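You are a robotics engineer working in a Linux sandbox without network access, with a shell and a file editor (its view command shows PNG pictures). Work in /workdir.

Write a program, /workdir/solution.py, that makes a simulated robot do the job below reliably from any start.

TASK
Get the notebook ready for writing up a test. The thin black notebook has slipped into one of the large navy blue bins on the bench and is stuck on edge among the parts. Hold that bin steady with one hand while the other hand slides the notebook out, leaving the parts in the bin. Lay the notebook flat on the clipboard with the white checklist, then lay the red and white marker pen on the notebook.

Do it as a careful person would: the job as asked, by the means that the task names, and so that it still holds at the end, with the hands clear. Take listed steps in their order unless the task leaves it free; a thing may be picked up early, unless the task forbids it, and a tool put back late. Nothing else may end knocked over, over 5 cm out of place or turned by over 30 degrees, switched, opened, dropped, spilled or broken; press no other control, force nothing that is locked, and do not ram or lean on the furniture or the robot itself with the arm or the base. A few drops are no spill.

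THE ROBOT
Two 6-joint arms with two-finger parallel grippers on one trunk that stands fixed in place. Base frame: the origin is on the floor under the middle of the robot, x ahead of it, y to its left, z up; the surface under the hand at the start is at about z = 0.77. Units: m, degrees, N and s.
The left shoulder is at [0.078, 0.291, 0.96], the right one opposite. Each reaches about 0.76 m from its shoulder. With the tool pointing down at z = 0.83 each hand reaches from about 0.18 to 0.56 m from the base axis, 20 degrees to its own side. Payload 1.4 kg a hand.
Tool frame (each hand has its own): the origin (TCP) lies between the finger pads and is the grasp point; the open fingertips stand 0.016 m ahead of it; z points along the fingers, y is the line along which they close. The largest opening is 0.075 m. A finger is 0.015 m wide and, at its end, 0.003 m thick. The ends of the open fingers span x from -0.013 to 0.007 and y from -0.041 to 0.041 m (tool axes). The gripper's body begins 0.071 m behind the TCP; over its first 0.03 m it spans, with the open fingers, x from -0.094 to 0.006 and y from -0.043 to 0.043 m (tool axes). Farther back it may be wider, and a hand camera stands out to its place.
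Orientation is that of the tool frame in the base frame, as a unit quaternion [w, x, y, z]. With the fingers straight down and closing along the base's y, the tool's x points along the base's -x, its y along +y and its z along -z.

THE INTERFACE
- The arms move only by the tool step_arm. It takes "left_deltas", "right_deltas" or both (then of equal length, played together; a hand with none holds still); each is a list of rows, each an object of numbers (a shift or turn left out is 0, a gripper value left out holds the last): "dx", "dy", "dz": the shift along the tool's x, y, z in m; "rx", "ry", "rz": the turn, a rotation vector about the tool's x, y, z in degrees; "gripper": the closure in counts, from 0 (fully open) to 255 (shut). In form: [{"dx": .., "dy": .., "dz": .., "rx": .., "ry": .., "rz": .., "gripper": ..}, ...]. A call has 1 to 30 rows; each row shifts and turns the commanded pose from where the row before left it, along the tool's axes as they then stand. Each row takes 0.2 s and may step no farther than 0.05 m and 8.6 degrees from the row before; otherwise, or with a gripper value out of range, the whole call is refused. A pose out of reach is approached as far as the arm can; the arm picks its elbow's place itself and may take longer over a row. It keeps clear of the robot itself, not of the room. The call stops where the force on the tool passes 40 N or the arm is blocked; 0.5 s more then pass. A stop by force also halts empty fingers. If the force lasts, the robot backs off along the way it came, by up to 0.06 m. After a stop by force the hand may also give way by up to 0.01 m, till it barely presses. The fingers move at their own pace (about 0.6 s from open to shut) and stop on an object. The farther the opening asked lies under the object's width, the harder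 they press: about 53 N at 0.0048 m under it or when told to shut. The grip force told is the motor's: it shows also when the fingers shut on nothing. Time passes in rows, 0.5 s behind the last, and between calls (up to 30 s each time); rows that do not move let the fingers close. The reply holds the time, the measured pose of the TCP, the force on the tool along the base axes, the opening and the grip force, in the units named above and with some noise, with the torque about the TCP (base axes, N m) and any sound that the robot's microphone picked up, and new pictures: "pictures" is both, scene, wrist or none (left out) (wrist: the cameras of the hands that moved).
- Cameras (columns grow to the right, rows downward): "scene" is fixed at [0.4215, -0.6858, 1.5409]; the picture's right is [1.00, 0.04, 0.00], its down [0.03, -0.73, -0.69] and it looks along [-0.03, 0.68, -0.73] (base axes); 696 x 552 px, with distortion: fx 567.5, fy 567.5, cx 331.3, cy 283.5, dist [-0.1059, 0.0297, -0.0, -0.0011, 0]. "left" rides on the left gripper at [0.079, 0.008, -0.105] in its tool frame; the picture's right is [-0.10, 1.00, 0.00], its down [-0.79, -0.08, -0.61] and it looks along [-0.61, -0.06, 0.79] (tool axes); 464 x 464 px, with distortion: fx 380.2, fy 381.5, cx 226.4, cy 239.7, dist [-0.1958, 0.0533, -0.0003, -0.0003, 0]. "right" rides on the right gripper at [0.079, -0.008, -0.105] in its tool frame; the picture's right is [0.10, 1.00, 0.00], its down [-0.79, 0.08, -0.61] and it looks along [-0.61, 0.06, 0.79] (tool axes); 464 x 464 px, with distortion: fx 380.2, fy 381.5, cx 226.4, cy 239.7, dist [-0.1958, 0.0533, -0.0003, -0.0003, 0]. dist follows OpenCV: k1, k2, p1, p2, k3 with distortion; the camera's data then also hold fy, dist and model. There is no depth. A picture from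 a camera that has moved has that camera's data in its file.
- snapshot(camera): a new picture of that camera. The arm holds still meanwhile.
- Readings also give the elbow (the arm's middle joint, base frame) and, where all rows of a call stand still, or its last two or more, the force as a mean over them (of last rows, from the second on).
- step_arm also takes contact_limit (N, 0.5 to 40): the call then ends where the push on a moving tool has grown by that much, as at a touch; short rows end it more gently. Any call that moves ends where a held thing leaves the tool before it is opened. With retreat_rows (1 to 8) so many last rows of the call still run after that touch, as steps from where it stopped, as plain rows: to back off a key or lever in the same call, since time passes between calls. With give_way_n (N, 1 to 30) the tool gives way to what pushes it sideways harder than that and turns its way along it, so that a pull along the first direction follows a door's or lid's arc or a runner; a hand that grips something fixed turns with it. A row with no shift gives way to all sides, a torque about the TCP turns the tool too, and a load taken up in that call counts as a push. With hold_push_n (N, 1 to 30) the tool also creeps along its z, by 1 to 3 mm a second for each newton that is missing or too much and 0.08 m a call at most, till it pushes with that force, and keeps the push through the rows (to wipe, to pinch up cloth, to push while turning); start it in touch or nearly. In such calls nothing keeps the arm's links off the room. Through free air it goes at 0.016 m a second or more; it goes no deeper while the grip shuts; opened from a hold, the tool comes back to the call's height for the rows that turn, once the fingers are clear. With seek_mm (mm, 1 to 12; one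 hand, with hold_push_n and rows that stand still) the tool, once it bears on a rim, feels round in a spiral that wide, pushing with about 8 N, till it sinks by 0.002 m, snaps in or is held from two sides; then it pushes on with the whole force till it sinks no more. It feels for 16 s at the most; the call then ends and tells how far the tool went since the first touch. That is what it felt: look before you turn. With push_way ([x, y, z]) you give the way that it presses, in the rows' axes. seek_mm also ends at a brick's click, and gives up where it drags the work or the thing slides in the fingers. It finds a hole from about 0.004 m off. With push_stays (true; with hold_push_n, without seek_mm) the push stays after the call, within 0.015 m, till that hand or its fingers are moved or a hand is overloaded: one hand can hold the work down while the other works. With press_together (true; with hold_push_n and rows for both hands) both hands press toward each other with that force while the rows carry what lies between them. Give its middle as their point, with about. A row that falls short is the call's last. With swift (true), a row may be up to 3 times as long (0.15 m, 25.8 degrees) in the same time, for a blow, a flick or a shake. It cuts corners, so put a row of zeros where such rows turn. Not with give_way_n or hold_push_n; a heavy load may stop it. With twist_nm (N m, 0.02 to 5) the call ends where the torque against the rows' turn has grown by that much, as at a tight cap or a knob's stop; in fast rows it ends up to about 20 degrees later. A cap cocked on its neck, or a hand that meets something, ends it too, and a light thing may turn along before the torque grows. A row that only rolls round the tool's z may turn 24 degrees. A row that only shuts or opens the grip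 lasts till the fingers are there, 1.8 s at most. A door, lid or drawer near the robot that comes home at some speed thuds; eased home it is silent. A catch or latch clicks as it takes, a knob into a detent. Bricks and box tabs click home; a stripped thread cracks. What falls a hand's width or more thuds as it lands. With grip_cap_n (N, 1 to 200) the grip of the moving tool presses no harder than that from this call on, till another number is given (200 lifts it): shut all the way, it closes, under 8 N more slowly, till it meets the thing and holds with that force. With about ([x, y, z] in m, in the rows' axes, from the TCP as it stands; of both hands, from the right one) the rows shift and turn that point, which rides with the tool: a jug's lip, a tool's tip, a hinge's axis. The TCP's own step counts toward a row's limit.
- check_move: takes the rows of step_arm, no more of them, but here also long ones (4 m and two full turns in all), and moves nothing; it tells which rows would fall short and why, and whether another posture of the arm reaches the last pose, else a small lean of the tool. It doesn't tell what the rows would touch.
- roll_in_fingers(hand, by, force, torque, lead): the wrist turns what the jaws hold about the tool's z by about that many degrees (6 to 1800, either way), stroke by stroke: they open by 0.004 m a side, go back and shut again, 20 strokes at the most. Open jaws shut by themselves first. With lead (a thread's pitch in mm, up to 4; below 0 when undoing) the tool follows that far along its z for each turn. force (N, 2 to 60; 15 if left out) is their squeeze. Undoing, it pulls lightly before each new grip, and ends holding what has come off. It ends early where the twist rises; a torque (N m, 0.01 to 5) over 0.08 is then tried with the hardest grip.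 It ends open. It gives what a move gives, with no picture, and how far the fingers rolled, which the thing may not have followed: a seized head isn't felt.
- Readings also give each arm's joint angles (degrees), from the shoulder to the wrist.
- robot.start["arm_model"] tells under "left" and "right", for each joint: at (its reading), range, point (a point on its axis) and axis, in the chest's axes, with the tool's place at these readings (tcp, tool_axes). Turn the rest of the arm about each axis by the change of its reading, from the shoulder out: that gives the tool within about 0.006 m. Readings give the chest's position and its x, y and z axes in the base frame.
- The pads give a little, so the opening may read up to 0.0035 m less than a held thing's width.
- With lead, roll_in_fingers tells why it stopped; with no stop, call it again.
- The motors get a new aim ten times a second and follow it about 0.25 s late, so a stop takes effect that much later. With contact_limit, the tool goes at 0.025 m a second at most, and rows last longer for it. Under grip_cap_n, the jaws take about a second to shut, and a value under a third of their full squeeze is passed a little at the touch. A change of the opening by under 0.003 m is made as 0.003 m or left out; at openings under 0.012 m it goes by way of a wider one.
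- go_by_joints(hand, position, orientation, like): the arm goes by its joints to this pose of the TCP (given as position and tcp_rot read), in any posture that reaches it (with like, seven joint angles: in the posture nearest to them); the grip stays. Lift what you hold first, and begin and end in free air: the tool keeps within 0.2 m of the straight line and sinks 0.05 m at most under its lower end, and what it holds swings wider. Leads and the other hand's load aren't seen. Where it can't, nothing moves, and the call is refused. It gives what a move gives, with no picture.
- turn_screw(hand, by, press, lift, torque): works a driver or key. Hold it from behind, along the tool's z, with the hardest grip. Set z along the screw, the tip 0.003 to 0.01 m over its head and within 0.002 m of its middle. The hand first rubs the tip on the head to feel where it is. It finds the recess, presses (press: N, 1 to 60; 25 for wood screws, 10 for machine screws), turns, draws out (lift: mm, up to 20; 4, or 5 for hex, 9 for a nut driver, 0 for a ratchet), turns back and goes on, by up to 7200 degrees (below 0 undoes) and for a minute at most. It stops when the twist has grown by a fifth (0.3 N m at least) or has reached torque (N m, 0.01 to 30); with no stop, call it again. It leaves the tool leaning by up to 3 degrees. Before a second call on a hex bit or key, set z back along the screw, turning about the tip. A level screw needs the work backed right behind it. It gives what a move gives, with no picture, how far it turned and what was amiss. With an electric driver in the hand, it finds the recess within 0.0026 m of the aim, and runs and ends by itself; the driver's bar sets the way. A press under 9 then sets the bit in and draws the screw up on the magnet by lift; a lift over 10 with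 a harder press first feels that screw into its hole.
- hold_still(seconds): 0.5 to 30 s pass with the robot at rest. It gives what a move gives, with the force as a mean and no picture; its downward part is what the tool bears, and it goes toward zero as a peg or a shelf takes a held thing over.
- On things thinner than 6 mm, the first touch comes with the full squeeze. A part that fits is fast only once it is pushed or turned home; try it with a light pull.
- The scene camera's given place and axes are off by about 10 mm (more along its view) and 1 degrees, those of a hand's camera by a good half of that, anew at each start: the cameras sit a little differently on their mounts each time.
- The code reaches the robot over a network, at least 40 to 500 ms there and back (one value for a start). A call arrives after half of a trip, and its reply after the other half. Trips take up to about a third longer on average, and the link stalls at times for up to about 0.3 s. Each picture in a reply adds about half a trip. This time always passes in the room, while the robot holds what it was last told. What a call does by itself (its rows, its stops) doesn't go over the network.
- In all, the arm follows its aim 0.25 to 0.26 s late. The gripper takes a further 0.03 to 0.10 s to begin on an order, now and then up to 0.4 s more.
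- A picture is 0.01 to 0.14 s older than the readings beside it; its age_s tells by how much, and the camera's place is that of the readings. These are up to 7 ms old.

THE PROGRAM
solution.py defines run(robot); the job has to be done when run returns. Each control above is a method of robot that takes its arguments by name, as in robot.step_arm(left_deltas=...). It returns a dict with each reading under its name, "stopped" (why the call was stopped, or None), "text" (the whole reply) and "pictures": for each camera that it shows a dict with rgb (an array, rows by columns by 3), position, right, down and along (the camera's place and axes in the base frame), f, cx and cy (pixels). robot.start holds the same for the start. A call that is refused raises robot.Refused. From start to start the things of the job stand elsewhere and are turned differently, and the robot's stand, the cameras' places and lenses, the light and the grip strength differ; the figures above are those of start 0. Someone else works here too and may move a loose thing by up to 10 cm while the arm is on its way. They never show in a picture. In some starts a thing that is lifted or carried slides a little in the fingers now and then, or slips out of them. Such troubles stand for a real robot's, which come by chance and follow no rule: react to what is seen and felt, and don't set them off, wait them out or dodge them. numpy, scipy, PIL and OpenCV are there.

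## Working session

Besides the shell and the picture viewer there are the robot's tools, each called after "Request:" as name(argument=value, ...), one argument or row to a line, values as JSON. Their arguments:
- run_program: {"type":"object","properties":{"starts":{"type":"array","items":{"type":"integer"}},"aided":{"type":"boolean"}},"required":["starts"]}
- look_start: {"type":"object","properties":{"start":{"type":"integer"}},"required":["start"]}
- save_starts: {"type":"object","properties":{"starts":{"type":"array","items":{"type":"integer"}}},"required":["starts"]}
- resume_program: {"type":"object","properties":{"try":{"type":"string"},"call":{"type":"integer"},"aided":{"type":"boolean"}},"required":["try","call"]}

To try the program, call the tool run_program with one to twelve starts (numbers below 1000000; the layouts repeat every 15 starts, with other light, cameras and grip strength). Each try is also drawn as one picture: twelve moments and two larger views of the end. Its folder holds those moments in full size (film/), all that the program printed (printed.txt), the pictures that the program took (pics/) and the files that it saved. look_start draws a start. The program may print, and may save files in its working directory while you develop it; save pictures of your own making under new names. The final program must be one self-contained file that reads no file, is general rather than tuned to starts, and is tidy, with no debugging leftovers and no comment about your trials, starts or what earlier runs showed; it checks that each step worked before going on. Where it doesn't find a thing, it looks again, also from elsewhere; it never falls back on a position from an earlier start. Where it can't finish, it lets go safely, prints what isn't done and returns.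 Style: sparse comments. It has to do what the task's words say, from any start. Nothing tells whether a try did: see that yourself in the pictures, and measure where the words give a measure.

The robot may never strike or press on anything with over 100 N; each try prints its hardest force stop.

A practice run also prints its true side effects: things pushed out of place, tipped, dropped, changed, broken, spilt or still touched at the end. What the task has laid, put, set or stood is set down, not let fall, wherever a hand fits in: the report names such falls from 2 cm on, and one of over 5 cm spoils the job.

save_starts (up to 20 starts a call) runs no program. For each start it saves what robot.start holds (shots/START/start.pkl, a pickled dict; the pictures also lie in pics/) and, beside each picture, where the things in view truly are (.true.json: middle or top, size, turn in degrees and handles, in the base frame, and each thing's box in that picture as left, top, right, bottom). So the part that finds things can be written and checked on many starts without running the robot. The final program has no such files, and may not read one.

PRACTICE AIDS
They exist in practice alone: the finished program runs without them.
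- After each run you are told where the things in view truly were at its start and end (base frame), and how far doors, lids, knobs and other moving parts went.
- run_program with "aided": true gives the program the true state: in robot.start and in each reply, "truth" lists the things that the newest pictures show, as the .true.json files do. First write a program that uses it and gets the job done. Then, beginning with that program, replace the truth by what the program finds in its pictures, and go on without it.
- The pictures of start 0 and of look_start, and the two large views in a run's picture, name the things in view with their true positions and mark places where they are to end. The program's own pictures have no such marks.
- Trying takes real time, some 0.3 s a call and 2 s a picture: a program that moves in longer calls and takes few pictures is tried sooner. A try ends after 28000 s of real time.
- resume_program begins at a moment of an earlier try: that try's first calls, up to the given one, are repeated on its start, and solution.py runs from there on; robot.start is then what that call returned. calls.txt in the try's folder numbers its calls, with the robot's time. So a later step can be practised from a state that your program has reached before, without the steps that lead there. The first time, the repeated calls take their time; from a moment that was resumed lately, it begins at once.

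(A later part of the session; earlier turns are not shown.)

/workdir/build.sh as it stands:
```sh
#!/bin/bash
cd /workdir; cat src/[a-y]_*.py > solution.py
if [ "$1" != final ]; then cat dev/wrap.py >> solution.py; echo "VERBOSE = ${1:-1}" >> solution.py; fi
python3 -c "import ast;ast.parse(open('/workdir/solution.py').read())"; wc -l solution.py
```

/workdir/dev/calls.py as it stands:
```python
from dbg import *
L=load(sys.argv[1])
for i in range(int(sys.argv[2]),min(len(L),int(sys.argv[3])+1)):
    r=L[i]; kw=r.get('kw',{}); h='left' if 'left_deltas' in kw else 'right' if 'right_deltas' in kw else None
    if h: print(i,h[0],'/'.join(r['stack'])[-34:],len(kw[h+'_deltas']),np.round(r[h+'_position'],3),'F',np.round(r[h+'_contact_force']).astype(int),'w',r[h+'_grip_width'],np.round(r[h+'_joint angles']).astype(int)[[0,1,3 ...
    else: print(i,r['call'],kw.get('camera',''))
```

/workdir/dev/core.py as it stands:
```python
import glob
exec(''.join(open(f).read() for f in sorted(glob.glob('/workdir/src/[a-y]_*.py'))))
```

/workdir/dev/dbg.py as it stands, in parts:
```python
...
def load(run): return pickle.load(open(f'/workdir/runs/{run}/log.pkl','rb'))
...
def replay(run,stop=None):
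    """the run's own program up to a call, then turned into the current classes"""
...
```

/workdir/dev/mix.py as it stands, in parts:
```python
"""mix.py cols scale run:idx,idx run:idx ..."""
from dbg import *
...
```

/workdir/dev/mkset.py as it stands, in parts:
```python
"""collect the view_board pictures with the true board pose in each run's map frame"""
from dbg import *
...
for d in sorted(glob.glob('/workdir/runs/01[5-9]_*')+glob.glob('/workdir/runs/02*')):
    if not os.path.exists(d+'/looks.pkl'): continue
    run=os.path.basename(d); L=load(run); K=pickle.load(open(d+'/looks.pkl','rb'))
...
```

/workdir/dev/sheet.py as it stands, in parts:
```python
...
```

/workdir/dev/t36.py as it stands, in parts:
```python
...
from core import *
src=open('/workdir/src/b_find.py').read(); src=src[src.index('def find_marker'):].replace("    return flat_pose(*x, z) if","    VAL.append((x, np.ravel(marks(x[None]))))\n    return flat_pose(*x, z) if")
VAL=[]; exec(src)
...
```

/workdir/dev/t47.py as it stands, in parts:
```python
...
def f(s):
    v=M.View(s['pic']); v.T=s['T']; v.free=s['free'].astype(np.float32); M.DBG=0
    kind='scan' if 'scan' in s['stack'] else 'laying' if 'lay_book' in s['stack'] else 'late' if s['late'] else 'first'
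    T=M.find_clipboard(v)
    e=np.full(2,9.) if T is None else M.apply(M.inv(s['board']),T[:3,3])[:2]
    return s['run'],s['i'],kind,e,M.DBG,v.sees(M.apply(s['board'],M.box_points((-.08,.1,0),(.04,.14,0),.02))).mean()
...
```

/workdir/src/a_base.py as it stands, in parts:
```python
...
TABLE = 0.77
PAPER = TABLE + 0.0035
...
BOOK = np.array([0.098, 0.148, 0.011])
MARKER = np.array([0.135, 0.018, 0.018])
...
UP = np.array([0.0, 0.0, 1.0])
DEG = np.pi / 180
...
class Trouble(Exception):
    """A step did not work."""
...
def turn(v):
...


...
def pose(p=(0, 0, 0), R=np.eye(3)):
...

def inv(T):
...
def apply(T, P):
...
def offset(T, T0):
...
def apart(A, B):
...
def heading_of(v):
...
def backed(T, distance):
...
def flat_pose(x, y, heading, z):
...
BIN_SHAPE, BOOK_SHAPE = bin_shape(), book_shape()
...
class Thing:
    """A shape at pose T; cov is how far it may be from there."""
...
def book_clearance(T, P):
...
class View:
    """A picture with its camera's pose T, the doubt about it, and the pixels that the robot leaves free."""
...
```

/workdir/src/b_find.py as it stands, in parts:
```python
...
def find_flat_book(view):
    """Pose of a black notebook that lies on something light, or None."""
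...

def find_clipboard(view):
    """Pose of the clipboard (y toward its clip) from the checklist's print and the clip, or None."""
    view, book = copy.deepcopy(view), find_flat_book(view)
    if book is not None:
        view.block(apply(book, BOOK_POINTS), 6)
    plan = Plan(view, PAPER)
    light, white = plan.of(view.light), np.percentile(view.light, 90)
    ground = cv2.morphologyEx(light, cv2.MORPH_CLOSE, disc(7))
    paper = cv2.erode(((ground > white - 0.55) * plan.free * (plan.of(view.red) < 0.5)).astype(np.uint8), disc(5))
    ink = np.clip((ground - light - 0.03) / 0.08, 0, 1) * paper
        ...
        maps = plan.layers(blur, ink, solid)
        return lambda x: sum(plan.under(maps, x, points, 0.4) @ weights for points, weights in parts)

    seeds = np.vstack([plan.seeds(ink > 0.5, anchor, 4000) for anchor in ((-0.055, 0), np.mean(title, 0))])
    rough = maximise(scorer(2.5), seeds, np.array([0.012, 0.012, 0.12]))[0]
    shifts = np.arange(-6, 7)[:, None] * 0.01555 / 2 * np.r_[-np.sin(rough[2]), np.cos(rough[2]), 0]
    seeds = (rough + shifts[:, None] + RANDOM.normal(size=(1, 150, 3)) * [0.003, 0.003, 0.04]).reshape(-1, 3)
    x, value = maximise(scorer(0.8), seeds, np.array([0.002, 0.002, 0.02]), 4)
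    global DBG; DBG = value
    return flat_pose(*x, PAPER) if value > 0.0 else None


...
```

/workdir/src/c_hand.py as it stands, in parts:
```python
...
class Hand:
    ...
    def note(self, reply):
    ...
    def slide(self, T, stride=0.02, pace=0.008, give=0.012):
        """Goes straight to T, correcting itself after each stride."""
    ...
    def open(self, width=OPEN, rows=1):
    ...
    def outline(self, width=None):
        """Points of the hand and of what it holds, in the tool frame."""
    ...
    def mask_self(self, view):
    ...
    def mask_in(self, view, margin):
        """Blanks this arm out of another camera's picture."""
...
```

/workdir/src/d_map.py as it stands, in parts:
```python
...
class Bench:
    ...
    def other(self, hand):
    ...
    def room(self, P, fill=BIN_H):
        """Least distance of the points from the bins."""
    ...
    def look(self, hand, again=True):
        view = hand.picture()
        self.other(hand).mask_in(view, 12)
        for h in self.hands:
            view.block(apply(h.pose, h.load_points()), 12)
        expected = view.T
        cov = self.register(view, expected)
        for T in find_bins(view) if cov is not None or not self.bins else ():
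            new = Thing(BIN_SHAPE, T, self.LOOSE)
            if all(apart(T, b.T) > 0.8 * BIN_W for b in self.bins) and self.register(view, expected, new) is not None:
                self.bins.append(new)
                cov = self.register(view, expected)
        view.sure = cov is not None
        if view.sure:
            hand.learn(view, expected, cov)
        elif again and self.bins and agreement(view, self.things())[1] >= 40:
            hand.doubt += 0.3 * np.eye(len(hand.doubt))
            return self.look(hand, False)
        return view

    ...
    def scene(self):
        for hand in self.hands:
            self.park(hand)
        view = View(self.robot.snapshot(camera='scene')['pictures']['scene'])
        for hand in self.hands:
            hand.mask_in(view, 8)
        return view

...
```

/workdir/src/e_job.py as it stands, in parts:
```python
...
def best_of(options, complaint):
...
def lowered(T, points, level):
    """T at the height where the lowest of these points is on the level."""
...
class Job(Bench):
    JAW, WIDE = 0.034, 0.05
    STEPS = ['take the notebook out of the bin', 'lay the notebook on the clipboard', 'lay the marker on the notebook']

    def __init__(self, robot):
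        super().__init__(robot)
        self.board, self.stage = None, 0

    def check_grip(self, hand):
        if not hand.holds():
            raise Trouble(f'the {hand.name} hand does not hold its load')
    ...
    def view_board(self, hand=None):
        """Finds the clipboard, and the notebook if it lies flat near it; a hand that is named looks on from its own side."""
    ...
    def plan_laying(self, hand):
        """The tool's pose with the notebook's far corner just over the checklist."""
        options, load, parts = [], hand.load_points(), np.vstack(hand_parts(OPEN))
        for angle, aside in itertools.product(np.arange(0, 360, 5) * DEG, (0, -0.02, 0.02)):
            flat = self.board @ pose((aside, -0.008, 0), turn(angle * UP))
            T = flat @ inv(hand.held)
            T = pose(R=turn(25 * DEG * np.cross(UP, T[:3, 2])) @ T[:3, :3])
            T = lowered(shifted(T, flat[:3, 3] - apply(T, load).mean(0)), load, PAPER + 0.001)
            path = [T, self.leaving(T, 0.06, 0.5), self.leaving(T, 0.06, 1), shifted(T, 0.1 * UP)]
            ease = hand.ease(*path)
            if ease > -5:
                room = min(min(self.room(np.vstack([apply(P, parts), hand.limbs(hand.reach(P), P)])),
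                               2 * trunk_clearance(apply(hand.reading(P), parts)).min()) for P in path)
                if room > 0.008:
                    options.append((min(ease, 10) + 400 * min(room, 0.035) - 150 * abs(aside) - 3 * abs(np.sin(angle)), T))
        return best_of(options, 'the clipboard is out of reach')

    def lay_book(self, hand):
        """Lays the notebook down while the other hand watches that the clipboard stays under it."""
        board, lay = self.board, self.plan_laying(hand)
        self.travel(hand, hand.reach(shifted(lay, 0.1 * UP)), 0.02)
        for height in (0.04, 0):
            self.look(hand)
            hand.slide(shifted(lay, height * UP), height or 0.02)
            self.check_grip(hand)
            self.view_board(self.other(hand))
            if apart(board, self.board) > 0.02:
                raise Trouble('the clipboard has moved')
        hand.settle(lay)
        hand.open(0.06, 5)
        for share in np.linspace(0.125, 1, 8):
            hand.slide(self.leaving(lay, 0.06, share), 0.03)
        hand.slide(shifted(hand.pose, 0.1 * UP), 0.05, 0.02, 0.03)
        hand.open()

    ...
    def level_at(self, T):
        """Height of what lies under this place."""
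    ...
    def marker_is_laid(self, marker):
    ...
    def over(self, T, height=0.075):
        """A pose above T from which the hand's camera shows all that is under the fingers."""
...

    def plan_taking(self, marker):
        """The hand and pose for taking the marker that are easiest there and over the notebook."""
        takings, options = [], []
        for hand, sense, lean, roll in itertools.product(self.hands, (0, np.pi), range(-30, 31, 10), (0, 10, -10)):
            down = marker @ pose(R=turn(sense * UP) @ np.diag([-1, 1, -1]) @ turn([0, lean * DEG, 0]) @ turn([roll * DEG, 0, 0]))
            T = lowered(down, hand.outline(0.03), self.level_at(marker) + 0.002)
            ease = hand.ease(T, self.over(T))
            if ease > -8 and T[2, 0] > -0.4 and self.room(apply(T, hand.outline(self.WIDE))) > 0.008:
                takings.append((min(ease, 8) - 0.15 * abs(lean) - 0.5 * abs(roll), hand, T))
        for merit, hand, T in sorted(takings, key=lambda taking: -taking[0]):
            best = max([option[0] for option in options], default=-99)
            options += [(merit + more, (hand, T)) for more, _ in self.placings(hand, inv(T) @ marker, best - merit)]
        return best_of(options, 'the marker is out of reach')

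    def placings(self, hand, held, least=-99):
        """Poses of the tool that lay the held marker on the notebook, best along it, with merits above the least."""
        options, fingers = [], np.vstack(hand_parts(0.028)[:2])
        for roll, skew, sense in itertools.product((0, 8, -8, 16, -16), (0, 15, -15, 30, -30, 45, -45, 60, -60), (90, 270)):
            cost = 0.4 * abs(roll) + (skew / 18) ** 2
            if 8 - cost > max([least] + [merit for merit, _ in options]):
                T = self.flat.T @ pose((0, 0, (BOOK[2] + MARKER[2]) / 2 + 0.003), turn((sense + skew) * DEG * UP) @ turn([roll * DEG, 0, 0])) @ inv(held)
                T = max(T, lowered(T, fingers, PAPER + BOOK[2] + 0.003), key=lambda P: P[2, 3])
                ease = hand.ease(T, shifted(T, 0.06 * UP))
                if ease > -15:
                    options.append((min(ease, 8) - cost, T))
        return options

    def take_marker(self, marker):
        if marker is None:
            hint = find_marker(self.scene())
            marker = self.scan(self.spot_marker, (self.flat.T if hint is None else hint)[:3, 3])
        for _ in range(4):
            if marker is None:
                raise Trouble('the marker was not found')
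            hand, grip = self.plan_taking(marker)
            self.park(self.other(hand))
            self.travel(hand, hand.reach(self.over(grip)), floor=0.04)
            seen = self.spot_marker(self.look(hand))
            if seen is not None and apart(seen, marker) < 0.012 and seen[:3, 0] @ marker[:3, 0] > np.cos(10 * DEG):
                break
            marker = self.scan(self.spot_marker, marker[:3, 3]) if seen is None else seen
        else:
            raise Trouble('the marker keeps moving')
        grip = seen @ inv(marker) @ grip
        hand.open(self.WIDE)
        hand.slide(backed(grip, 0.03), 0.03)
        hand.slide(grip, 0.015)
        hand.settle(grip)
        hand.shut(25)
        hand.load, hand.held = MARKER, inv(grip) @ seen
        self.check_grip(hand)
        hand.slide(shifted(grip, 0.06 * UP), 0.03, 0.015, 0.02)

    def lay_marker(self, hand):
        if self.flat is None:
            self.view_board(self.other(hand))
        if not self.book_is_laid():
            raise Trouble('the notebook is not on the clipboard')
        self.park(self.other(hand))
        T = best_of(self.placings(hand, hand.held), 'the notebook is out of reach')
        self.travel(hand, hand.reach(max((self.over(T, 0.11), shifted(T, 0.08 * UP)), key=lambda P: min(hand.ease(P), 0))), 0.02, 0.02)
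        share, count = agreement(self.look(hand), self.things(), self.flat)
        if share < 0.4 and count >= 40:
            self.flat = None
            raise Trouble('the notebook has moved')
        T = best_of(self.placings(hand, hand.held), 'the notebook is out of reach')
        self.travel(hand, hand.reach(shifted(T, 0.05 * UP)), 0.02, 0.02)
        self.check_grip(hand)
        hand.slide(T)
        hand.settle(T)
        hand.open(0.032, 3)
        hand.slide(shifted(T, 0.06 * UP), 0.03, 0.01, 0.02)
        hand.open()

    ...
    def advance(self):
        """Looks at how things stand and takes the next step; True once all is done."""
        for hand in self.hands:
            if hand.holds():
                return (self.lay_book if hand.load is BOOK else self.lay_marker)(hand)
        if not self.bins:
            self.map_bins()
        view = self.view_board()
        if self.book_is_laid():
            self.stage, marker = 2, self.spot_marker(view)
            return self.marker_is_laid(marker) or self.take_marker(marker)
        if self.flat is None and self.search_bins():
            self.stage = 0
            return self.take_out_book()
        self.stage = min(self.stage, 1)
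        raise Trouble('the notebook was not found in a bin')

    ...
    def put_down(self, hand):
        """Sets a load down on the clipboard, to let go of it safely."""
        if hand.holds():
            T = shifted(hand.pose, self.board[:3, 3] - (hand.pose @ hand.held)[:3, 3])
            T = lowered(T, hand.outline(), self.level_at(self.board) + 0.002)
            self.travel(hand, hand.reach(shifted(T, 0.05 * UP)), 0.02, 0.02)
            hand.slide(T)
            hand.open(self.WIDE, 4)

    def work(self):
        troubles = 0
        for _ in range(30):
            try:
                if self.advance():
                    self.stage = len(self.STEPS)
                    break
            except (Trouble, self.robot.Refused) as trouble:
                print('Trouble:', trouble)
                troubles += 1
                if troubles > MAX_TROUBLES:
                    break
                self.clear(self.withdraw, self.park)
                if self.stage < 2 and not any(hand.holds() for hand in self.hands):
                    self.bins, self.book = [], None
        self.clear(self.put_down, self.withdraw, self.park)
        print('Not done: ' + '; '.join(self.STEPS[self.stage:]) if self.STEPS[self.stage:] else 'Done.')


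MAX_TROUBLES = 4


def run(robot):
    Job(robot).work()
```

```bash
cd /workdir; python3 - <<'E'
p='src/b_find.py'; s=open(p).read()
s=s.replace("""    global DBG; DBG = value
    return flat_pose(*x, PAPER) if value > 0.0 else None""","""    return flat_pose(*x, PAPER) if value > 0.5 else None""")
s=s.replace('''"""Pose of the clipboard (y toward its clip) from the checklist's print and the clip, or None."""''','''"""Pose of the clipboard (y toward its clip) from the checklist's rows, its title and the clip, or None."""''')
s=s.replace('''def find_clipboard(view):''','''def find_held_book(view, T):
    """Pose of a notebook that is in the same plane as T, or None."""
    view, level = copy.copy(view), flat_pose(0.5, 0, 0, PAPER + BOOK[2] / 2) @ inv(T)
    view.T, view.free = level @ view.T, view.with_loads
    seen = find_flat_book(view)
    if seen is None:
        return None
    return max((inv(level) @ seen @ pose(R=turn(a * UP)) for a in (0, np.pi)), key=lambda P: P[:3, 0] @ T[:3, 0])


def find_clipboard(view):''')
open(p,'w').write(s)
p='src/d_map.py'; s=open(p).read()
s=s.replace("""        self.other(hand).mask_in(view, 12)
        for h in self.hands:""","""        self.other(hand).mask_in(view, 12)
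        view.with_loads = view.free.copy()
        for h in self.hands:""")
open(p,'w').write(s)
E
cd dev; cat > t49.py <<'E'
from dbg import *
import glob,os
from multiprocessing import Pool
cv2.setNumThreads(1)
def f(d):
    run=os.path.basename(d); L=load(run); K=pickle.load(open(d+'/looks.pkl','rb')); out=[]
    ks=[k for k in K if k['stack'][:2]==['lay_book','view_board']]
    if not ks: return run
    j=replay(run,ks[0]['i']); h=[h for h in j.hands if h.load is not None][0]; o=j.other(h)
    for k in ks[:2]:
        for hh in j.hands: hh.note(L[k['i']-1])
        v=M.View(L[k['i']]['pictures'][k['hand']]); v.T=k['T']; o.mask_self(v); h.mask_in(v,12); v.with_loads=v.free
        T=h.pose@h.held; s=M.find_held_book(v,T)
        out.append(None if s is None else (M.offset(M.inv(T)@s,np.eye(4))*[1e3,1e3,1,1,1,57])[[0,1,5]].round().astype(int).tolist())
    return run,out
import io,contextlib
for r in Pool(2).map(f,sorted(glob.glob('/workdir/runs/01[78]_*'))): print(r)
E
python3 t49.py | grep -v ended
```

```text
multiprocessing.pool.RemoteTraceback: 
"""
Traceback (most recent call last):
  File "/workdir/dev/t49.py", line 9, in f
    j=replay(run,ks[0]['i']); h=[h for h in j.hands if h.load is not None][0]; o=j.other(h)
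  File "/workdir/dev/dbg.py", line 33, in replay
    try: j.work()
         ~~~~~~^^
  File "<string>", line 1397, in work
  File "<string>", line 1372, in advance
  File "<string>", line 1179, in take_out_book
  File "<string>", line 954, in look
  File "<string>", line 841, in picture
  File "<string>", line 740, in call
  File "/workdir/dev/dbg.py", line 27, in f
    s.i+=1; assert s.L[s.i]['call']==name,(s.i,name,s.L[s.i]['call']); return s.L[s.i]
                   ^^^^^^^^^^^^^^^^^^^^^^
AssertionError: (84, 'step_arm', 'snapshot')
"""

The above exception was the direct cause of the following exception:

Traceback (most recent call last):
  File "/workdir/dev/t49.py", line 17, in <module>
    for r in Pool(2).map(f,sorted(glob.glob('/workdir/runs/01[78]_*'))): print(r)
             ~~~~~~~~~~~^^^^^^^^^^^^^^^^^^^^^^^^^^^^^^^^^^^^^^^^^^^^^^^
AssertionError: (84, 'step_arm', 'snapshot')
```

```bash
cd /workdir/dev; sed -i "s/^for r in Pool(2).map(f,/def g(d):\n    try: return f(d)\n    except AssertionError: return d[-11:],'diverged'\nfor r in Pool(2).map(g,/" t49.py; python3 t49.py | grep -v ended
```

```text
('017_start32', 'diverged')
('017_start36', [[-1, 3, 0], [-1, 2, 0]])
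('017_start39', [[1, 8, 0], [-1, 6, 0]])
('017_start40', [[-8, 3, 2], [-7, 3, 3]])
('017_start41', 'diverged')
('017_start48', [[3, 8, -3], [5, 10, -2]])
018_start50
('018_start51', [[-1, -4, -1], [0, -3, 2]])
('018_start52', 'diverged')
('018_start53', [[1, 2, -1], [2, 1, 0]])
('018_start54', 'diverged')
('018_start55', [[-3, 4, -1], [-4, 3, 0]])
('018_start56', [[4, 3, 0], [3, 1, 0]])
('018_start57', [[-1, 0, -1], [-1, 0, -2]])
('018_start58', [[-2, 2, 1], [-4, 3, 0]])
('018_start59', 'diverged')
('018_start60', [[0, 4, 1], [-1, 3, 0]])
('018_start61', [[-3, 5, 0], [-4, 7, -1]])
```

```bash
cd /workdir; python3 - <<'E'
p='src/e_job.py'; s=open(p).read()
s=s.replace("""            self.view_board(self.other(hand))
            if apart(board, self.board) > 0.02:
                raise Trouble('the clipboard has moved')
""","""            seen = find_held_book(self.view_board(self.other(hand)), hand.pose @ hand.held)
            if seen is not None and apart(seen, hand.pose @ hand.held) > 0.015:
                hand.held = inv(hand.pose) @ seen
                raise Trouble('the notebook has slid in the fingers')
            if apart(board, self.board) > 0.02:
                raise Trouble('the clipboard has moved')
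""")
s=s.replace("flat = self.board @ pose((aside, -0.008, 0), turn(angle * UP))","flat = self.board @ pose((aside, -0.014, 0), turn(angle * UP))")
old=s[s.index("    def plan_taking("):s.index("    def placings(")]
new='''    def plan_taking(self, marker):
        """The hand, pose and opening for taking the marker that are easiest there and over the notebook."""
        takings, options = [], []
        for (width, along), hand, sense, lean, roll in itertools.product(
                ((0.05, 0), (0.032, 0), (0.036, 0.04), (0.036, -0.04)), self.hands, (0, np.pi), range(-30, 31, 10), (0, 10, -10)):
            R = turn(sense * UP) @ np.diag([-1, 1, -1]) @ turn([0, lean * DEG, 0]) @ turn([roll * DEG, 0, 0])
            T = lowered(marker @ pose((along, 0, 0), R), hand.outline(0.03), self.level_at(marker) + 0.002)
            P = apply(T, hand.outline(width))
            if T[2, 0] > -0.4 and self.room(P) > 0.008 and book_clearance(self.flat.T, P).min() > 0:
                ease = hand.ease(T, self.over(T))
                if ease > -8:
                    takings.append((min(ease, 8) - 0.15 * abs(lean) - 0.5 * abs(roll) + 500 * width - 200 * abs(along), hand, T, width))
        for merit, hand, T, width in sorted(takings, key=lambda taking: -taking[0]):
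            best = max([option[0] for option in options], default=-99)
            options += [(merit + more, (hand, T, width)) for more, _ in self.placings(hand, inv(T) @ marker, best - merit)]
        return best_of(options, 'the marker is out of reach')

'''
s=s.replace(old,new)
s=s.replace("hand, grip = self.plan_taking(marker)","hand, grip, width = self.plan_taking(marker)")
s=s.replace("        hand.open(self.WIDE)\n        hand.slide(backed(grip, 0.03), 0.03)","        hand.open(width)\n        hand.slide(backed(grip, 0.03), 0.03)")
s=s.replace("hand.open(self.WIDE, 4)","hand.open(0.05, 4)").replace("    JAW, WIDE = 0.034, 0.05\n","    JAW, PATIENCE = 0.034, 8\n")
s=s.replace("troubles > MAX_TROUBLES","troubles > self.PATIENCE").replace("MAX_TROUBLES = 4\n\n\n","")
s=s.replace("self.board, self.stage = None, 0","self.board, self.stage, self.marker_released = None, 0, False")
s=s.replace("""        hand.open(0.032, 3)
""","""        self.check_grip(hand)
        hand.open(0.032, 3)
        self.marker_released = True
""")
s=s.replace("""        hand.load, hand.held = MARKER, inv(grip) @ seen
""","""        hand.load, hand.held, self.marker_released = MARKER, inv(grip) @ seen, False
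""")
s=s.replace("return self.marker_is_laid(marker) or self.take_marker(marker)","return (self.marker_released and self.marker_is_laid(marker)) or self.take_marker(marker)")
open(p,'w').write(s)
E
grep -n "WIDE" src/*.py; ./build.sh 0; cat dev/t33.py
```

```text
1481 solution.py
from dbg import *
from core import *
import time,glob
j=replay('013_start5',131); l,r=j.hands
j.flat=j.board@pose((0,-0.008,BOOK[2]/2),turn(320*DEG*UP)); j.book=None
for f in sorted(glob.glob('/workdir/shots/*/pics/*scene.true.json'),key=lambda f:int(f.split('/')[3]))[:15]:
    J=json.load(open(f)); 
    
    things=J['things'] if isinstance(J,dict) else J
    m=[t for t in things if 'marker' in t['name']]
    if not m: continue
    m=m[0]; p=m['centre']; marker=flat_pose(p[0],p[1],m['yaw']*DEG,TABLE+.009)
    t=time.time()
    try: h,T=j.plan_taking(marker)
    except Trouble as e: print(p,e); continue
    t=time.time()-t
    o=max(j.placings(h,inv(T)@marker),key=lambda o:o[0]); P=o[1]@inv(T)@marker
    print(f.split('/')[3],np.round(p[:2],3),round(m['yaw']),h.name,'lean',round(np.arcsin(T[2,0])/DEG),'roll',round(np.arcsin(T[2,1])/DEG),'ease',round(h.ease(T,j.over(T))),'| merit',round(o[0]),'roll',round(np.arcsin(o[1][2,1])/DEG),'skew',round(np.arccos(min(1,abs(P[:3,0]@j.flat[:3,1])))/DEG),'ease',round(h.ease(o[1])),round(h.ease(j.over(o[1],0.11))),'cam looks',round(heading_of(-o[1][:,0])/DEG),round(t,1),'s')
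```

```bash
cd /workdir/dev; cat > t33.py <<'E'
from dbg import *
from core import *
import time,glob
j=replay('013_start5',131); l,r=j.hands
j.flat=Thing(BOOK_SHAPE,j.board@pose((0,-0.014,BOOK[2]/2),turn(320*DEG*UP)),j.SHIFTY); j.book=None
Ms=[]
for f in sorted(glob.glob('/workdir/shots/*/pics/*scene.true.json'),key=lambda f:int(f.split('/')[3]))[:15]:
    J=json.load(open(f)); things=J['things'] if isinstance(J,dict) else J
    m=[t for t in things if 'marker' in t['name']]
    if m: Ms.append(flat_pose(*m[0]['centre'][:2],m[0]['yaw']*DEG,TABLE+.009))
for x,y,a,z in ((0,0.06,90,.011),(.075,0,90,0),(.062,0.05,90,0),(0,.095,0,0),(-.075,0,90,0)): Ms.append(j.flat.T@pose((x,y,z+.009-BOOK[2]/2),turn(a*DEG*UP)))
for marker in Ms:
    t=time.time(); p=marker[:3,3]
    try: h,T,w=j.plan_taking(marker)
    except Trouble as e: print(p,e); continue
    t=time.time()-t
    o=max(j.placings(h,inv(T)@marker),key=lambda o:o[0]); P=o[1]@inv(T)@marker
    print(np.round(p[:2],3),round(heading_of(marker[:,0])/DEG),h.name,w,(inv(marker)@T)[0,3].round(2),'lean',round(np.arcsin(T[2,0])/DEG),'roll',round(np.arcsin(T[2,1])/DEG),'ease',round(h.ease(T,j.over(T))),'| merit',round(o[0]),'roll',round(np.arcsin(o[1][2,1])/DEG),'skew',round(np.arccos(min(1,abs(P[:3,0]@j.flat.T[:3,1])))/DEG),'ease',round(h.ease(o[1])),round(t,1),'s')
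E
python3 t33.py
```

```text
ended End() 131Traceback (most recent call last):
  File "/workdir/dev/t33.py", line 4, in <module>
    j=replay('013_start5',131); l,r=j.hands
  File "/workdir/dev/dbg.py", line 37, in replay
    for t in j.things(): t.__class__=M.Thing; t.shape=M.BIN_SHAPE if t.shape is ns['BIN_SHAPE'] else M.BOOK_SHAPE
             ~~~~~~~~^^
  File "<string>", line 904, in things
ValueError: The truth value of an array with more than one element is ambiguous. Use a.any() or a.all()
```

```bash
cd /workdir/dev; sed -i "s/replay('013_start5',131)/replay('018_start53',131)/" t33.py; python3 t33.py
```

```text
ended End() 131
[0.458 0.092] 16 left 0.05 0.0 lean 0 roll 0 ease 21 | merit 2 roll 16 skew 0 ease 20 1.6 s
[0.395 0.065] 178 right 0.05 0.0 lean -10 roll 0 ease 10 | merit 8 roll 0 skew 0 ease 34 1.8 s
[0.463 0.13 ] -36 left 0.05 0.0 lean 0 roll 0 ease 22 | merit 2 roll 16 skew 0 ease 20 1.6 s
[0.464 0.191] 29 left 0.05 0.0 lean 0 roll 0 ease 26 | merit 2 roll 16 skew 0 ease 20 1.7 s
[0.424 0.115] 20 left 0.05 0.0 lean 0 roll 0 ease 29 | merit 2 roll 16 skew 0 ease 20 1.8 s
[0.508 0.286] 112 left 0.05 0.0 lean 0 roll 0 ease 11 | merit 2 roll 16 skew 0 ease 20 2.5 s
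[0.485 0.184] 90 left 0.05 0.0 lean 0 roll 0 ease 20 | merit 2 roll 16 skew 0 ease 20 2.6 s
[0.463 0.183] -108 left 0.05 0.0 lean 0 roll 0 ease 24 | merit 2 roll 16 skew 0 ease 20 2.6 s
[0.403 0.056] 5 right 0.05 0.0 lean -10 roll 0 ease 11 | merit 8 roll 0 skew 0 ease 34 1.7 s
[0.512 0.152] -74 left 0.05 0.0 lean 0 roll 0 ease 14 | merit 2 roll 16 skew 0 ease 20 1.8 s
[0.497 0.198] -87 left 0.05 0.0 lean 0 roll 0 ease 23 | merit 2 roll 16 skew 0 ease 20 2.4 s
[0.436 0.143] 89 left 0.05 0.0 lean 0 roll 0 ease 14 | merit 2 roll 16 skew 0 ease 20 2.5 s
[0.516 0.08 ] 6 left 0.05 0.0 lean -10 roll 0 ease 10 | merit 2 roll 16 skew 0 ease 19 1.2 s
[0.426 0.098] 28 right 0.05 0.0 lean -20 roll 0 ease 6 | merit 8 roll 0 skew 0 ease 23 1.7 s
[0.442 0.056] -174 right 0.05 0.0 lean -20 roll 0 ease 16 | merit 8 roll 0 skew 0 ease 23 1.5 s
[ 0.409 -0.164] 27 right 0.05 0.0 lean 0 roll 0 ease 26 | merit 8 roll 0 skew 0 ease 45 1.0 s
[ 0.39  -0.259] 27 right 0.032 0.0 lean -10 roll 0 ease 34 | merit 8 roll 0 skew 0 ease 34 0.7 s
[ 0.4289 -0.2241  0.7825] the marker is out of reach
[ 0.44  -0.148] -63 right 0.032 0.0 lean 0 roll 0 ease 26 | merit 8 roll 0 skew 0 ease 45 0.5 s
[ 0.322 -0.125] 27 right 0.032 0.0 lean 0 roll 0 ease 34 | merit 8 roll 0 skew 0 ease 45 1.4 s
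```

Request:
run_program(
  starts=[50,59,62,63,64,65,66,67],
)

```text
start 50: the program ran to its end; ended at 290 s after 158 calls; force stops 0; side effects: none; picture: runs/019_start50/film.png
truly, at the start (base frame, m): large navy bin middle [0.714, 0.065, 0.82], turned -116.0 degrees; notebook middle [0.687, 0.088, 0.836], turned -98.0 degrees; clipboard middle [0.355, -0.168, 0.779], turned -26.0 degrees; marker pen middle [0.508, 0.286, 0.779], turned 112.0 degrees; small motor middle [0.502, -0.233, 0.811], turned -116.0 degrees; nylon bush middle [0.56, -0.111, 0.811], turned -116.0 degrees; small solenoid middle [0.595, -0.038, 0.811], turned -116.0 degrees; small solenoid middle [0.552, -0.255, 0.811], turned -116.0 degrees; small solenoid middle [0.433, -0.377, 0.811], turned -116.0 degrees; small motor middle [0.6, -0.155, 0.811], turned -116.0 degrees; small motor middle [0.654, 0.084, 0.811], turned -116.0 degrees; large navy bin middle [0.552, -0.273, 0.82], turned -116.0 degrees; large navy bin middle [0.606, -0.161, 0.82], turned -116.0 degrees; nylon bush middle [0.645, -0.062, 0.811], turned -116.0 degrees; nylon bush middle [0.489, -0.387, 0.811], turned -116.0 degrees
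truly, at the end (base frame, m): large navy bin middle [0.715, 0.064, 0.82], turned -115.0 degrees; notebook middle [0.355, -0.172, 0.78], turned -59.0 degrees; clipboard middle [0.355, -0.168, 0.779], turned -26.0 degrees; marker pen middle [0.353, -0.177, 0.796], turned -149.0 degrees; wooden strip middle [0.23, -0.48, 0.775], turned -116.0 degrees; small solenoid middle [0.433, -0.377, 0.811], turned -116.0 degrees; nylon bush middle [0.489, -0.387, 0.811], turned -116.0 degrees; large navy bin middle [0.498, -0.386, 0.82], turned -116.0 degrees; small motor middle [0.537, -0.415, 0.811], turned -116.0 degrees; small motor middle [0.502, -0.233, 0.811], turned -116.0 degrees; small sky blue bin middle [0.634, -0.496, 1.074], turned -116.0 degrees; small solenoid middle [0.552, -0.255, 0.811], turned -116.0 degrees; large navy bin middle [0.552, -0.273, 0.82], turned -116.0 degrees; nylon bush middle [0.598, -0.287, 0.811], turned -116.0 degrees
truly, parts that move: top workshop drawer slides from 0 (shut) to 400 (open) mm: 0 at the start, 0 to 0 on the way, 0 at the end
Done.
calls 159 time 290.2

start 59: the program ran to its end; ended at 405 s after 215 calls; force stops 0; side effects: none; picture: runs/019_start59/film.png
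truly, at the start (base frame, m): large navy bin middle [0.714, 0.065, 0.82], turned -116.0 degrees; notebook middle [0.687, 0.088, 0.836], turned -98.0 degrees; clipboard middle [0.355, -0.168, 0.779], turned -26.0 degrees; marker pen middle [0.442, 0.056, 0.779], turned -174.0 degrees; small motor middle [0.502, -0.233, 0.811], turned -116.0 degrees; nylon bush middle [0.56, -0.111, 0.811], turned -116.0 degrees; small solenoid middle [0.433, -0.377, 0.811], turned -116.0 degrees; small solenoid middle [0.552, -0.255, 0.811], turned -116.0 degrees; small solenoid middle [0.595, -0.038, 0.811], turned -116.0 degrees; small motor middle [0.6, -0.155, 0.811], turned -116.0 degrees; large navy bin middle [0.552, -0.273, 0.82], turned -116.0 degrees; large navy bin middle [0.606, -0.161, 0.82], turned -116.0 degrees; nylon bush middle [0.489, -0.387, 0.811], turned -116.0 degrees; small motor middle [0.654, 0.084, 0.811], turned -116.0 degrees; large navy bin middle [0.498, -0.386, 0.82], turned -116.0 degrees
truly, at the end (base frame, m): large navy bin middle [0.715, 0.064, 0.82], turned -116.0 degrees; notebook middle [0.355, -0.164, 0.78], turned -63.0 degrees; clipboard middle [0.355, -0.168, 0.779], turned -26.0 degrees; marker pen middle [0.343, -0.171, 0.795], turned -153.0 degrees; wooden strip middle [0.23, -0.48, 0.775], turned -116.0 degrees; small solenoid middle [0.433, -0.377, 0.811], turned -116.0 degrees; nylon bush middle [0.489, -0.387, 0.811], turned -116.0 degrees; large navy bin middle [0.498, -0.386, 0.82], turned -116.0 degrees; small motor middle [0.537, -0.415, 0.811], turned -116.0 degrees; small motor middle [0.502, -0.233, 0.811], turned -116.0 degrees; small solenoid middle [0.552, -0.255, 0.811], turned -116.0 degrees; large navy bin middle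 [0.552, -0.273, 0.82], turned -116.0 degrees; nylon bush middle [0.598, -0.287, 0.811], turned -116.0 degrees
truly, parts that move: top workshop drawer slides from 0 (shut) to 400 (open) mm: 0 at the start, 0 to 0 on the way, 0 at the end
# 137 take_marker/slide/follow []
Trouble: the right arm was stopped: stopped in row 2 (right hand): the held thing left the tool; the commanded pose is now the measured one
# 172 lay_marker/travel/follow []
Trouble: the right arm was stopped: stopped in row 6 (right hand): the held thing left the tool; the commanded pose is now the measured one
Done.
calls 216 time 405.1

start 62: the program ran to its end; ended at 316 s after 176 calls; force stops 0; side effects: none; picture: runs/019_start62/film.png
truly, at the start (base frame, m): large navy bin middle [0.714, 0.065, 0.82], turned -116.0 degrees; notebook middle [0.687, 0.088, 0.836], turned -98.0 degrees; clipboard middle [0.355, -0.168, 0.779], turned -26.0 degrees; marker pen middle [0.463, 0.13, 0.779], turned -36.0 degrees; small motor middle [0.502, -0.232, 0.811], turned -116.0 degrees; nylon bush middle [0.56, -0.111, 0.811], turned -116.0 degrees; small solenoid middle [0.433, -0.377, 0.811], turned -116.0 degrees; small solenoid middle [0.552, -0.255, 0.811], turned -116.0 degrees; small solenoid middle [0.595, -0.038, 0.811], turned -116.0 degrees; small motor middle [0.6, -0.155, 0.811], turned -116.0 degrees; large navy bin middle [0.553, -0.273, 0.82], turned -116.0 degrees; small motor middle [0.654, 0.084, 0.811], turned -116.0 degrees; nylon bush middle [0.489, -0.387, 0.811], turned -116.0 degrees; large navy bin middle [0.606, -0.16, 0.82], turned -116.0 degrees; large navy bin middle [0.499, -0.386, 0.82], turned -116.0 degrees; nylon bush middle [0.598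, -0.287, 0.811], turned -116.0 degrees
truly, at the end (base frame, m): large navy bin middle [0.715, 0.065, 0.82], turned -116.0 degrees; notebook middle [0.354, -0.172, 0.78], turned -60.0 degrees; clipboard middle [0.355, -0.168, 0.779], turned -25.0 degrees; marker pen middle [0.356, -0.174, 0.796], turned -165.0 degrees; wooden strip middle [0.23, -0.48, 0.775], turned -115.0 degrees; small solenoid middle [0.433, -0.377, 0.811], turned -116.0 degrees; nylon bush middle [0.489, -0.387, 0.811], turned -116.0 degrees; large navy bin middle [0.499, -0.386, 0.82], turned -116.0 degrees; small motor middle [0.537, -0.415, 0.811], turned -116.0 degrees; small motor middle [0.502, -0.232, 0.811], turned -116.0 degrees; small solenoid middle [0.552, -0.255, 0.811], turned -116.0 degrees; large navy bin middle [0.553, -0.273, 0.82], turned -116.0 degrees; small sky blue bin middle [0.634, -0.496, 1.074], turned -116.0 degrees; nylon bush middle [0.598, -0.287, 0.811], turned -116.0 degrees
truly, parts that move: top workshop drawer slides from 0 (shut) to 400 (open) mm: 0 at the start, 0 to 0 on the way, 0 at the end
Done.
calls 177 time 316.1

start 63: the program ran to its end; ended at 332 s after 176 calls; force stops 0; side effects: none; picture: runs/019_start63/film.png
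truly, at the start (base frame, m): large navy bin middle [0.714, 0.065, 0.82], turned -116.0 degrees; notebook middle [0.687, 0.088, 0.836], turned -98.0 degrees; clipboard middle [0.355, -0.168, 0.779], turned -26.0 degrees; marker pen middle [0.464, 0.191, 0.779], turned 29.0 degrees; small motor middle [0.502, -0.233, 0.811], turned -116.0 degrees; nylon bush middle [0.56, -0.111, 0.811], turned -116.0 degrees; small solenoid middle [0.433, -0.377, 0.811], turned -116.0 degrees; small solenoid middle [0.552, -0.255, 0.811], turned -116.0 degrees; small solenoid middle [0.595, -0.038, 0.811], turned -116.0 degrees; small motor middle [0.6, -0.155, 0.811], turned -116.0 degrees; large navy bin middle [0.552, -0.273, 0.82], turned -116.0 degrees; large navy bin middle [0.606, -0.161, 0.82], turned -116.0 degrees; nylon bush middle [0.489, -0.387, 0.811], turned -116.0 degrees; nylon bush middle [0.645, -0.062, 0.811], turned -116.0 degrees; large navy bin middle [0.498, -0.386, 0.82], turned -116.0 degrees; nylon bush middle [0.598, -0.287, 0.811], turned -116.0 degrees
truly, at the end (base frame, m): large navy bin middle [0.716, 0.066, 0.82], turned -115.0 degrees; notebook middle [0.359, -0.173, 0.78], turned -66.0 degrees; clipboard middle [0.355, -0.168, 0.779], turned -26.0 degrees; marker pen middle [0.365, -0.18, 0.796], turned -154.0 degrees; wooden strip middle [0.23, -0.48, 0.775], turned -116.0 degrees; small solenoid middle [0.433, -0.377, 0.811], turned -116.0 degrees; nylon bush middle [0.489, -0.387, 0.811], turned -116.0 degrees; large navy bin middle [0.498, -0.386, 0.82], turned -116.0 degrees; small motor middle [0.537, -0.415, 0.811], turned -116.0 degrees; small motor middle [0.502, -0.233, 0.811], turned -116.0 degrees; small solenoid middle [0.552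, -0.255, 0.811], turned -116.0 degrees; large navy bin middle [0.552, -0.273, 0.82], turned -116.0 degrees; small sky blue bin middle [0.634, -0.496, 1.074], turned -116.0 degrees; nylon bush middle [0.598, -0.287, 0.811], turned -116.0 degrees
truly, parts that move: top workshop drawer slides from 0 (shut) to 400 (open) mm: 0 at the start, 0 to 0 on the way, 0 at the end
Done.
calls 177 time 332.0

start 64: the program ran to its end; ended at 371 s after 223 calls; force stops 0; side effects: none; picture: runs/019_start64/film.png
truly, at the start (base frame, m): large navy bin middle [0.714, 0.065, 0.82], turned -116.0 degrees; notebook middle [0.687, 0.088, 0.836], turned -98.0 degrees; clipboard middle [0.355, -0.168, 0.779], turned -26.0 degrees; marker pen middle [0.424, 0.115, 0.779], turned 20.0 degrees; small motor middle [0.502, -0.233, 0.811], turned -116.0 degrees; nylon bush middle [0.56, -0.111, 0.811], turned -116.0 degrees; small solenoid middle [0.433, -0.377, 0.811], turned -116.0 degrees; small solenoid middle [0.595, -0.038, 0.811], turned -116.0 degrees; small motor middle [0.6, -0.155, 0.811], turned -116.0 degrees; large navy bin middle [0.552, -0.273, 0.82], turned -116.0 degrees; large navy bin middle [0.606, -0.161, 0.82], turned -116.0 degrees; nylon bush middle [0.489, -0.387, 0.811], turned -116.0 degrees; small motor middle [0.654, 0.084, 0.811], turned -116.0 degrees; nylon bush middle [0.645, -0.062, 0.811], turned -116.0 degrees; large navy bin middle [0.498, -0.386, 0.82], turned -116.0 degrees
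truly, at the end (base frame, m): large navy bin middle [0.714, 0.066, 0.82], turned -116.0 degrees; notebook middle [0.343, -0.179, 0.78], turned -55.0 degrees; clipboard middle [0.355, -0.168, 0.779], turned -26.0 degrees; marker pen middle [0.344, -0.182, 0.797], turned 34.0 degrees; wooden strip middle [0.23, -0.48, 0.775], turned -116.0 degrees; small solenoid middle [0.433, -0.377, 0.811], turned -116.0 degrees; nylon bush middle [0.489, -0.387, 0.811], turned -116.0 degrees; large navy bin middle [0.498, -0.386, 0.82], turned -116.0 degrees; small motor middle [0.537, -0.415, 0.811], turned -116.0 degrees; small motor middle [0.502, -0.233, 0.811], turned -116.0 degrees; small solenoid middle [0.552, -0.255, 0.811], turned -116.0 degrees; large navy bin middle [0.552, -0.273, 0.82], turned -116.0 degrees; small sky blue bin middle [0.634, -0.496, 1.074], turned -116.0 degrees; nylon bush middle [0.598, -0.287, 0.811], turned -116.0 degrees
truly, parts that move: top workshop drawer slides from 0 (shut) to 400 (open) mm: 0 at the start, 0 to 0 on the way, 0 at the end
Trouble: the notebook has slid in the fingers
# 181 lay_marker/travel/follow []
Trouble: the right arm was stopped: stopped in row 15 (right hand): the held thing left the tool; the commanded pose is now the measured one
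Done.
calls 224 time 370.5

start 65: the program ran to its end; ended at 312 s after 169 calls; force stops 0; side effects: none; picture: runs/019_start65/film.png
truly, at the start (base frame, m): large navy bin middle [0.714, 0.065, 0.82], turned -116.0 degrees; notebook middle [0.687, 0.088, 0.836], turned -98.0 degrees; clipboard middle [0.355, -0.168, 0.779], turned -26.0 degrees; marker pen middle [0.508, 0.286, 0.779], turned 112.0 degrees; small solenoid middle [0.433, -0.377, 0.811], turned -116.0 degrees; nylon bush middle [0.489, -0.387, 0.811], turned -116.0 degrees; small motor middle [0.502, -0.232, 0.811], turned -116.0 degrees; large navy bin middle [0.499, -0.386, 0.82], turned -116.0 degrees; small solenoid middle [0.552, -0.255, 0.811], turned -116.0 degrees; large navy bin middle [0.553, -0.273, 0.82], turned -116.0 degrees; small motor middle [0.537, -0.415, 0.811], turned -116.0 degrees; nylon bush middle [0.598, -0.287, 0.811], turned -116.0 degrees; small motor middle [0.6, -0.155, 0.811], turned -116.0 degrees; nylon bush middle [0.56, -0.111, 0.811], turned -116.0 degrees; wooden strip middle [0.23, -0.48, 0.775], turned -115.0 degrees; large navy bin middle [0.606, -0.16, 0.82], turned -116.0 degrees
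truly, at the end (base frame, m): large navy bin middle [0.714, 0.064, 0.82], turned -116.0 degrees; notebook middle [0.353, -0.163, 0.78], turned -54.0 degrees; clipboard middle [0.355, -0.168, 0.779], turned -25.0 degrees; marker pen middle [0.358, -0.167, 0.796], turned 52.0 degrees; wooden strip middle [0.23, -0.48, 0.775], turned -115.0 degrees; small solenoid middle [0.433, -0.377, 0.811], turned -116.0 degrees; nylon bush middle [0.489, -0.387, 0.811], turned -116.0 degrees; large navy bin middle [0.499, -0.386, 0.82], turned -116.0 degrees; small motor middle [0.537, -0.415, 0.811], turned -116.0 degrees; small motor middle [0.502, -0.232, 0.811], turned -116.0 degrees; small solenoid middle [0.552, -0.255, 0.811], turned -116.0 degrees; large navy bin middle [0.553, -0.273, 0.82], turned -116.0 degrees; small sky blue bin middle [0.634, -0.496, 1.074], turned -116.0 degrees; nylon bush middle [0.598, -0.287, 0.811], turned -116.0 degrees
truly, parts that move: top workshop drawer slides from 0 (shut) to 400 (open) mm: 0 at the start, 0 to 0 on the way, 0 at the end
Done.
calls 170 time 312.3

start 66: the program ran to its end; ended at 341 s after 209 calls; force stops 0; side effects: none; picture: runs/019_start66/film.png
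truly, at the start (base frame, m): large navy bin middle [0.714, 0.065, 0.82], turned -116.0 degrees; notebook middle [0.687, 0.088, 0.836], turned -98.0 degrees; clipboard middle [0.355, -0.168, 0.779], turned -26.0 degrees; marker pen middle [0.485, 0.184, 0.779], turned 90.0 degrees; small motor middle [0.502, -0.233, 0.811], turned -116.0 degrees; nylon bush middle [0.56, -0.111, 0.811], turned -116.0 degrees; small solenoid middle [0.595, -0.038, 0.811], turned -116.0 degrees; small solenoid middle [0.433, -0.377, 0.811], turned -116.0 degrees; small solenoid middle [0.552, -0.255, 0.811], turned -116.0 degrees; small motor middle [0.6, -0.155, 0.811], turned -116.0 degrees; large navy bin middle [0.552, -0.273, 0.82], turned -116.0 degrees; small motor middle [0.654, 0.084, 0.811], turned -116.0 degrees; large navy bin middle [0.606, -0.161, 0.82], turned -116.0 degrees; nylon bush middle [0.489, -0.387, 0.811], turned -116.0 degrees
truly, at the end (base frame, m): large navy bin middle [0.715, 0.065, 0.82], turned -116.0 degrees; notebook middle [0.358, -0.166, 0.78], turned -61.0 degrees; clipboard middle [0.355, -0.168, 0.779], turned -26.0 degrees; marker pen middle [0.365, -0.174, 0.796], turned 14.0 degrees; wooden strip middle [0.23, -0.48, 0.775], turned -116.0 degrees; small solenoid middle [0.433, -0.377, 0.811], turned -116.0 degrees; nylon bush middle [0.489, -0.387, 0.811], turned -116.0 degrees; large navy bin middle [0.498, -0.386, 0.82], turned -116.0 degrees; small motor middle [0.537, -0.415, 0.811], turned -116.0 degrees; small motor middle [0.502, -0.233, 0.811], turned -116.0 degrees; small sky blue bin middle [0.634, -0.496, 1.074], turned -116.0 degrees; large navy bin middle [0.552, -0.273, 0.82], turned -116.0 degrees; small solenoid middle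 [0.552, -0.255, 0.811], turned -116.0 degrees; nylon bush middle [0.598, -0.287, 0.811], turned -116.0 degrees
truly, parts that move: top workshop drawer slides from 0 (shut) to 400 (open) mm: 0 at the start, 0 to 0 on the way, 0 at the end
Trouble: the left hand does not hold its load
Done.
calls 210 time 340.5

start 67: the program ran to its end; ended at 376 s after 181 calls; force stops 0; side effects: none; picture: runs/019_start67/film.png
truly, at the start (base frame, m): large navy bin middle [0.714, 0.065, 0.82], turned -116.0 degrees; notebook middle [0.687, 0.088, 0.836], turned -98.0 degrees; clipboard middle [0.355, -0.168, 0.779], turned -26.0 degrees; marker pen middle [0.463, 0.183, 0.779], turned -108.0 degrees; small solenoid middle [0.433, -0.377, 0.811], turned -116.0 degrees; small motor middle [0.502, -0.232, 0.811], turned -116.0 degrees; nylon bush middle [0.489, -0.387, 0.811], turned -116.0 degrees; large navy bin middle [0.499, -0.386, 0.82], turned -116.0 degrees; small solenoid middle [0.552, -0.255, 0.811], turned -116.0 degrees; large navy bin middle [0.553, -0.273, 0.82], turned -116.0 degrees; small motor middle [0.537, -0.415, 0.811], turned -116.0 degrees; nylon bush middle [0.598, -0.287, 0.811], turned -116.0 degrees; nylon bush middle [0.56, -0.111, 0.811], turned -116.0 degrees; small motor middle [0.6, -0.155, 0.811], turned -116.0 degrees; large navy bin middle [0.606, -0.16, 0.82], turned -116.0 degrees; wooden strip middle [0.23, -0.48, 0.775], turned -115.0 degrees
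truly, at the end (base frame, m): large navy bin middle [0.714, 0.065, 0.82], turned -115.0 degrees; notebook middle [0.353, -0.181, 0.78], turned -60.0 degrees; clipboard middle [0.355, -0.168, 0.779], turned -26.0 degrees; marker pen middle [0.354, -0.184, 0.796], turned -150.0 degrees; wooden strip middle [0.23, -0.48, 0.775], turned -115.0 degrees; small solenoid middle [0.433, -0.377, 0.811], turned -116.0 degrees; nylon bush middle [0.489, -0.387, 0.811], turned -116.0 degrees; large navy bin middle [0.499, -0.386, 0.82], turned -116.0 degrees; small motor middle [0.537, -0.415, 0.811], turned -116.0 degrees; small motor middle [0.502, -0.232, 0.811], turned -116.0 degrees; small solenoid middle [0.552, -0.255, 0.811], turned -116.0 degrees; large navy bin middle [0.553, -0.273, 0.82], turned -116.0 degrees; small sky blue bin middle [0.634, -0.496, 1.074], turned -116.0 degrees; nylon bush middle [0.598, -0.287, 0.811], turned -116.0 degrees
truly, parts that move: top workshop drawer slides from 0 (shut) to 400 (open) mm: 0 at the start, 0 to 0 on the way, 0 at the end
Trouble: the notebook has slid in the fingers
Done.
calls 182 time 375.5
```

```bash
cd /workdir/dev; python3 calls.py 019_start59 135 137;python3 calls.py 019_start59 169 172; python3 calls.py 019_start64 179 181; cat > t50.py <<'E'
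from dbg import *
import glob,os
for d in sorted(glob.glob('/workdir/runs/01[0-9]_*')+glob.glob('/workdir/runs/02*')):
    if not os.path.exists(d+'/log.pkl'): continue
    run=os.path.basename(d); L=load(run); out=[]; held={}
    for i,r in enumerate(L):
        kw=r.get('kw',{}); 
        for h in ('left','right'):
            if h+'_grip_width' not in r: continue
            w=r[h+'_grip_width']
            rows=kw.get(h+'_deltas')
            if rows and 'gripper' in rows[0]:
                if h in held: out.append(f"[{held[h][0]:.3f} {r['time_s']-held[h][1]:.0f}s]") if held[h][0]<.014 else None
                held.pop(h,None)
                if rows[0]['gripper']==255 and w>.008: held[h]=(w,r['time_s'])
            elif h in held and abs(w-held[h][0])>.001:
                out.append(f"{i}:{held[h][0]:.3f}->{w} at {r['time_s']-held[h][1]:.0f}s z{r[h+'_position'][2]:.2f}")
                if w<.003: held.pop(h)
    if any('->' in o for o in out): print(run,*out)
E
python3 t50.py; python3 mix.py 4 0.7 019_start64:$(python3 -c "
from dbg import *
L=load('019_start64'); print(','.join([str(i) for i,r in enumerate(L) if r['call']=='snapshot' and r['stack'][:2]==['lay_book','view_board']][:2]))") 019_start67:$(python3 -c "
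from dbg import *
L=load('019_start67'); print(','.join([str(i) for i,r in enumerate(L) if r['call']=='snapshot' and r['stack'][:2]==['lay_book','view_board']][:2]))")
```

```text
135 r take_marker/shut 3 [0.455 0.052 0.789] F [-2 -1  1] w 0.0158 [ 42  63  51  52 100  36] 
136 r take_marker/slide/follow 2 [0.454 0.05  0.802] F [-1 -1 -3] w 0.0158 [ 42  63  48  55 100  36] 
137 r take_marker/slide/follow 2 [0.456 0.051 0.835] F [-3 -3  0] w 0.0 [ 42  61  46  59 100  36] stopped in row 2 (right hand): the held thing left the tool; the commanded pose is now the measured one
169 r take_marker/slide/follow 2 [0.461 0.056 0.802] F [-6 -4 -2] w 0.0158 [42 66 42 58 99 33] 
170 r take_marker/slide/follow 3 [0.464 0.058 0.833] F [9 9 0] w 0.0158 [42 65 37 63 99 33] 
171 r take_marker/slide/follow 4 [0.461 0.056 0.848] F [-4 -5 -1] w 0.0158 [42 66 31 68 99 33] 
172 r lay_marker/travel/follow 21 [ 0.452 -0.008  0.896] F [1 0 0] w 0.0 [37 46 58 60 96 24] stopped in row 6 (right hand): the held thing left the tool; the commanded pose is now the measured one
179 r take_marker/slide/follow 3 [0.424 0.127 0.829] F [-6 -8 -1] w 0.0156 [ 51  69  31  60 101  26] 
180 r take_marker/slide/follow 16 [0.42  0.119 0.838] F [ 6  9 -2] w 0.0156 [ 51  72  24  68 101  25] 
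181 r lay_marker/travel/follow 24 [ 0.402 -0.091  0.927] F [0 0 1] w 0.0 [32 24 87 53 92  0] stopped in row 15 (right hand): the held thing left the tool; the commanded pose is now the measured one
010_start3 46:0.013->0.0 at 8s z0.97
018_start59 73:0.013->0.0149 at 7s z0.92 [0.013 69s] 196:0.016->0.0 at 2s z0.82
019_start59 [0.013 65s] 137:0.016->0.0 at 3s z0.84 172:0.016->0.0 at 6s z0.90
019_start64 75:0.013->0.0168 at 7s z0.95 [0.013 86s] 181:0.016->0.0 at 9s z0.93
```

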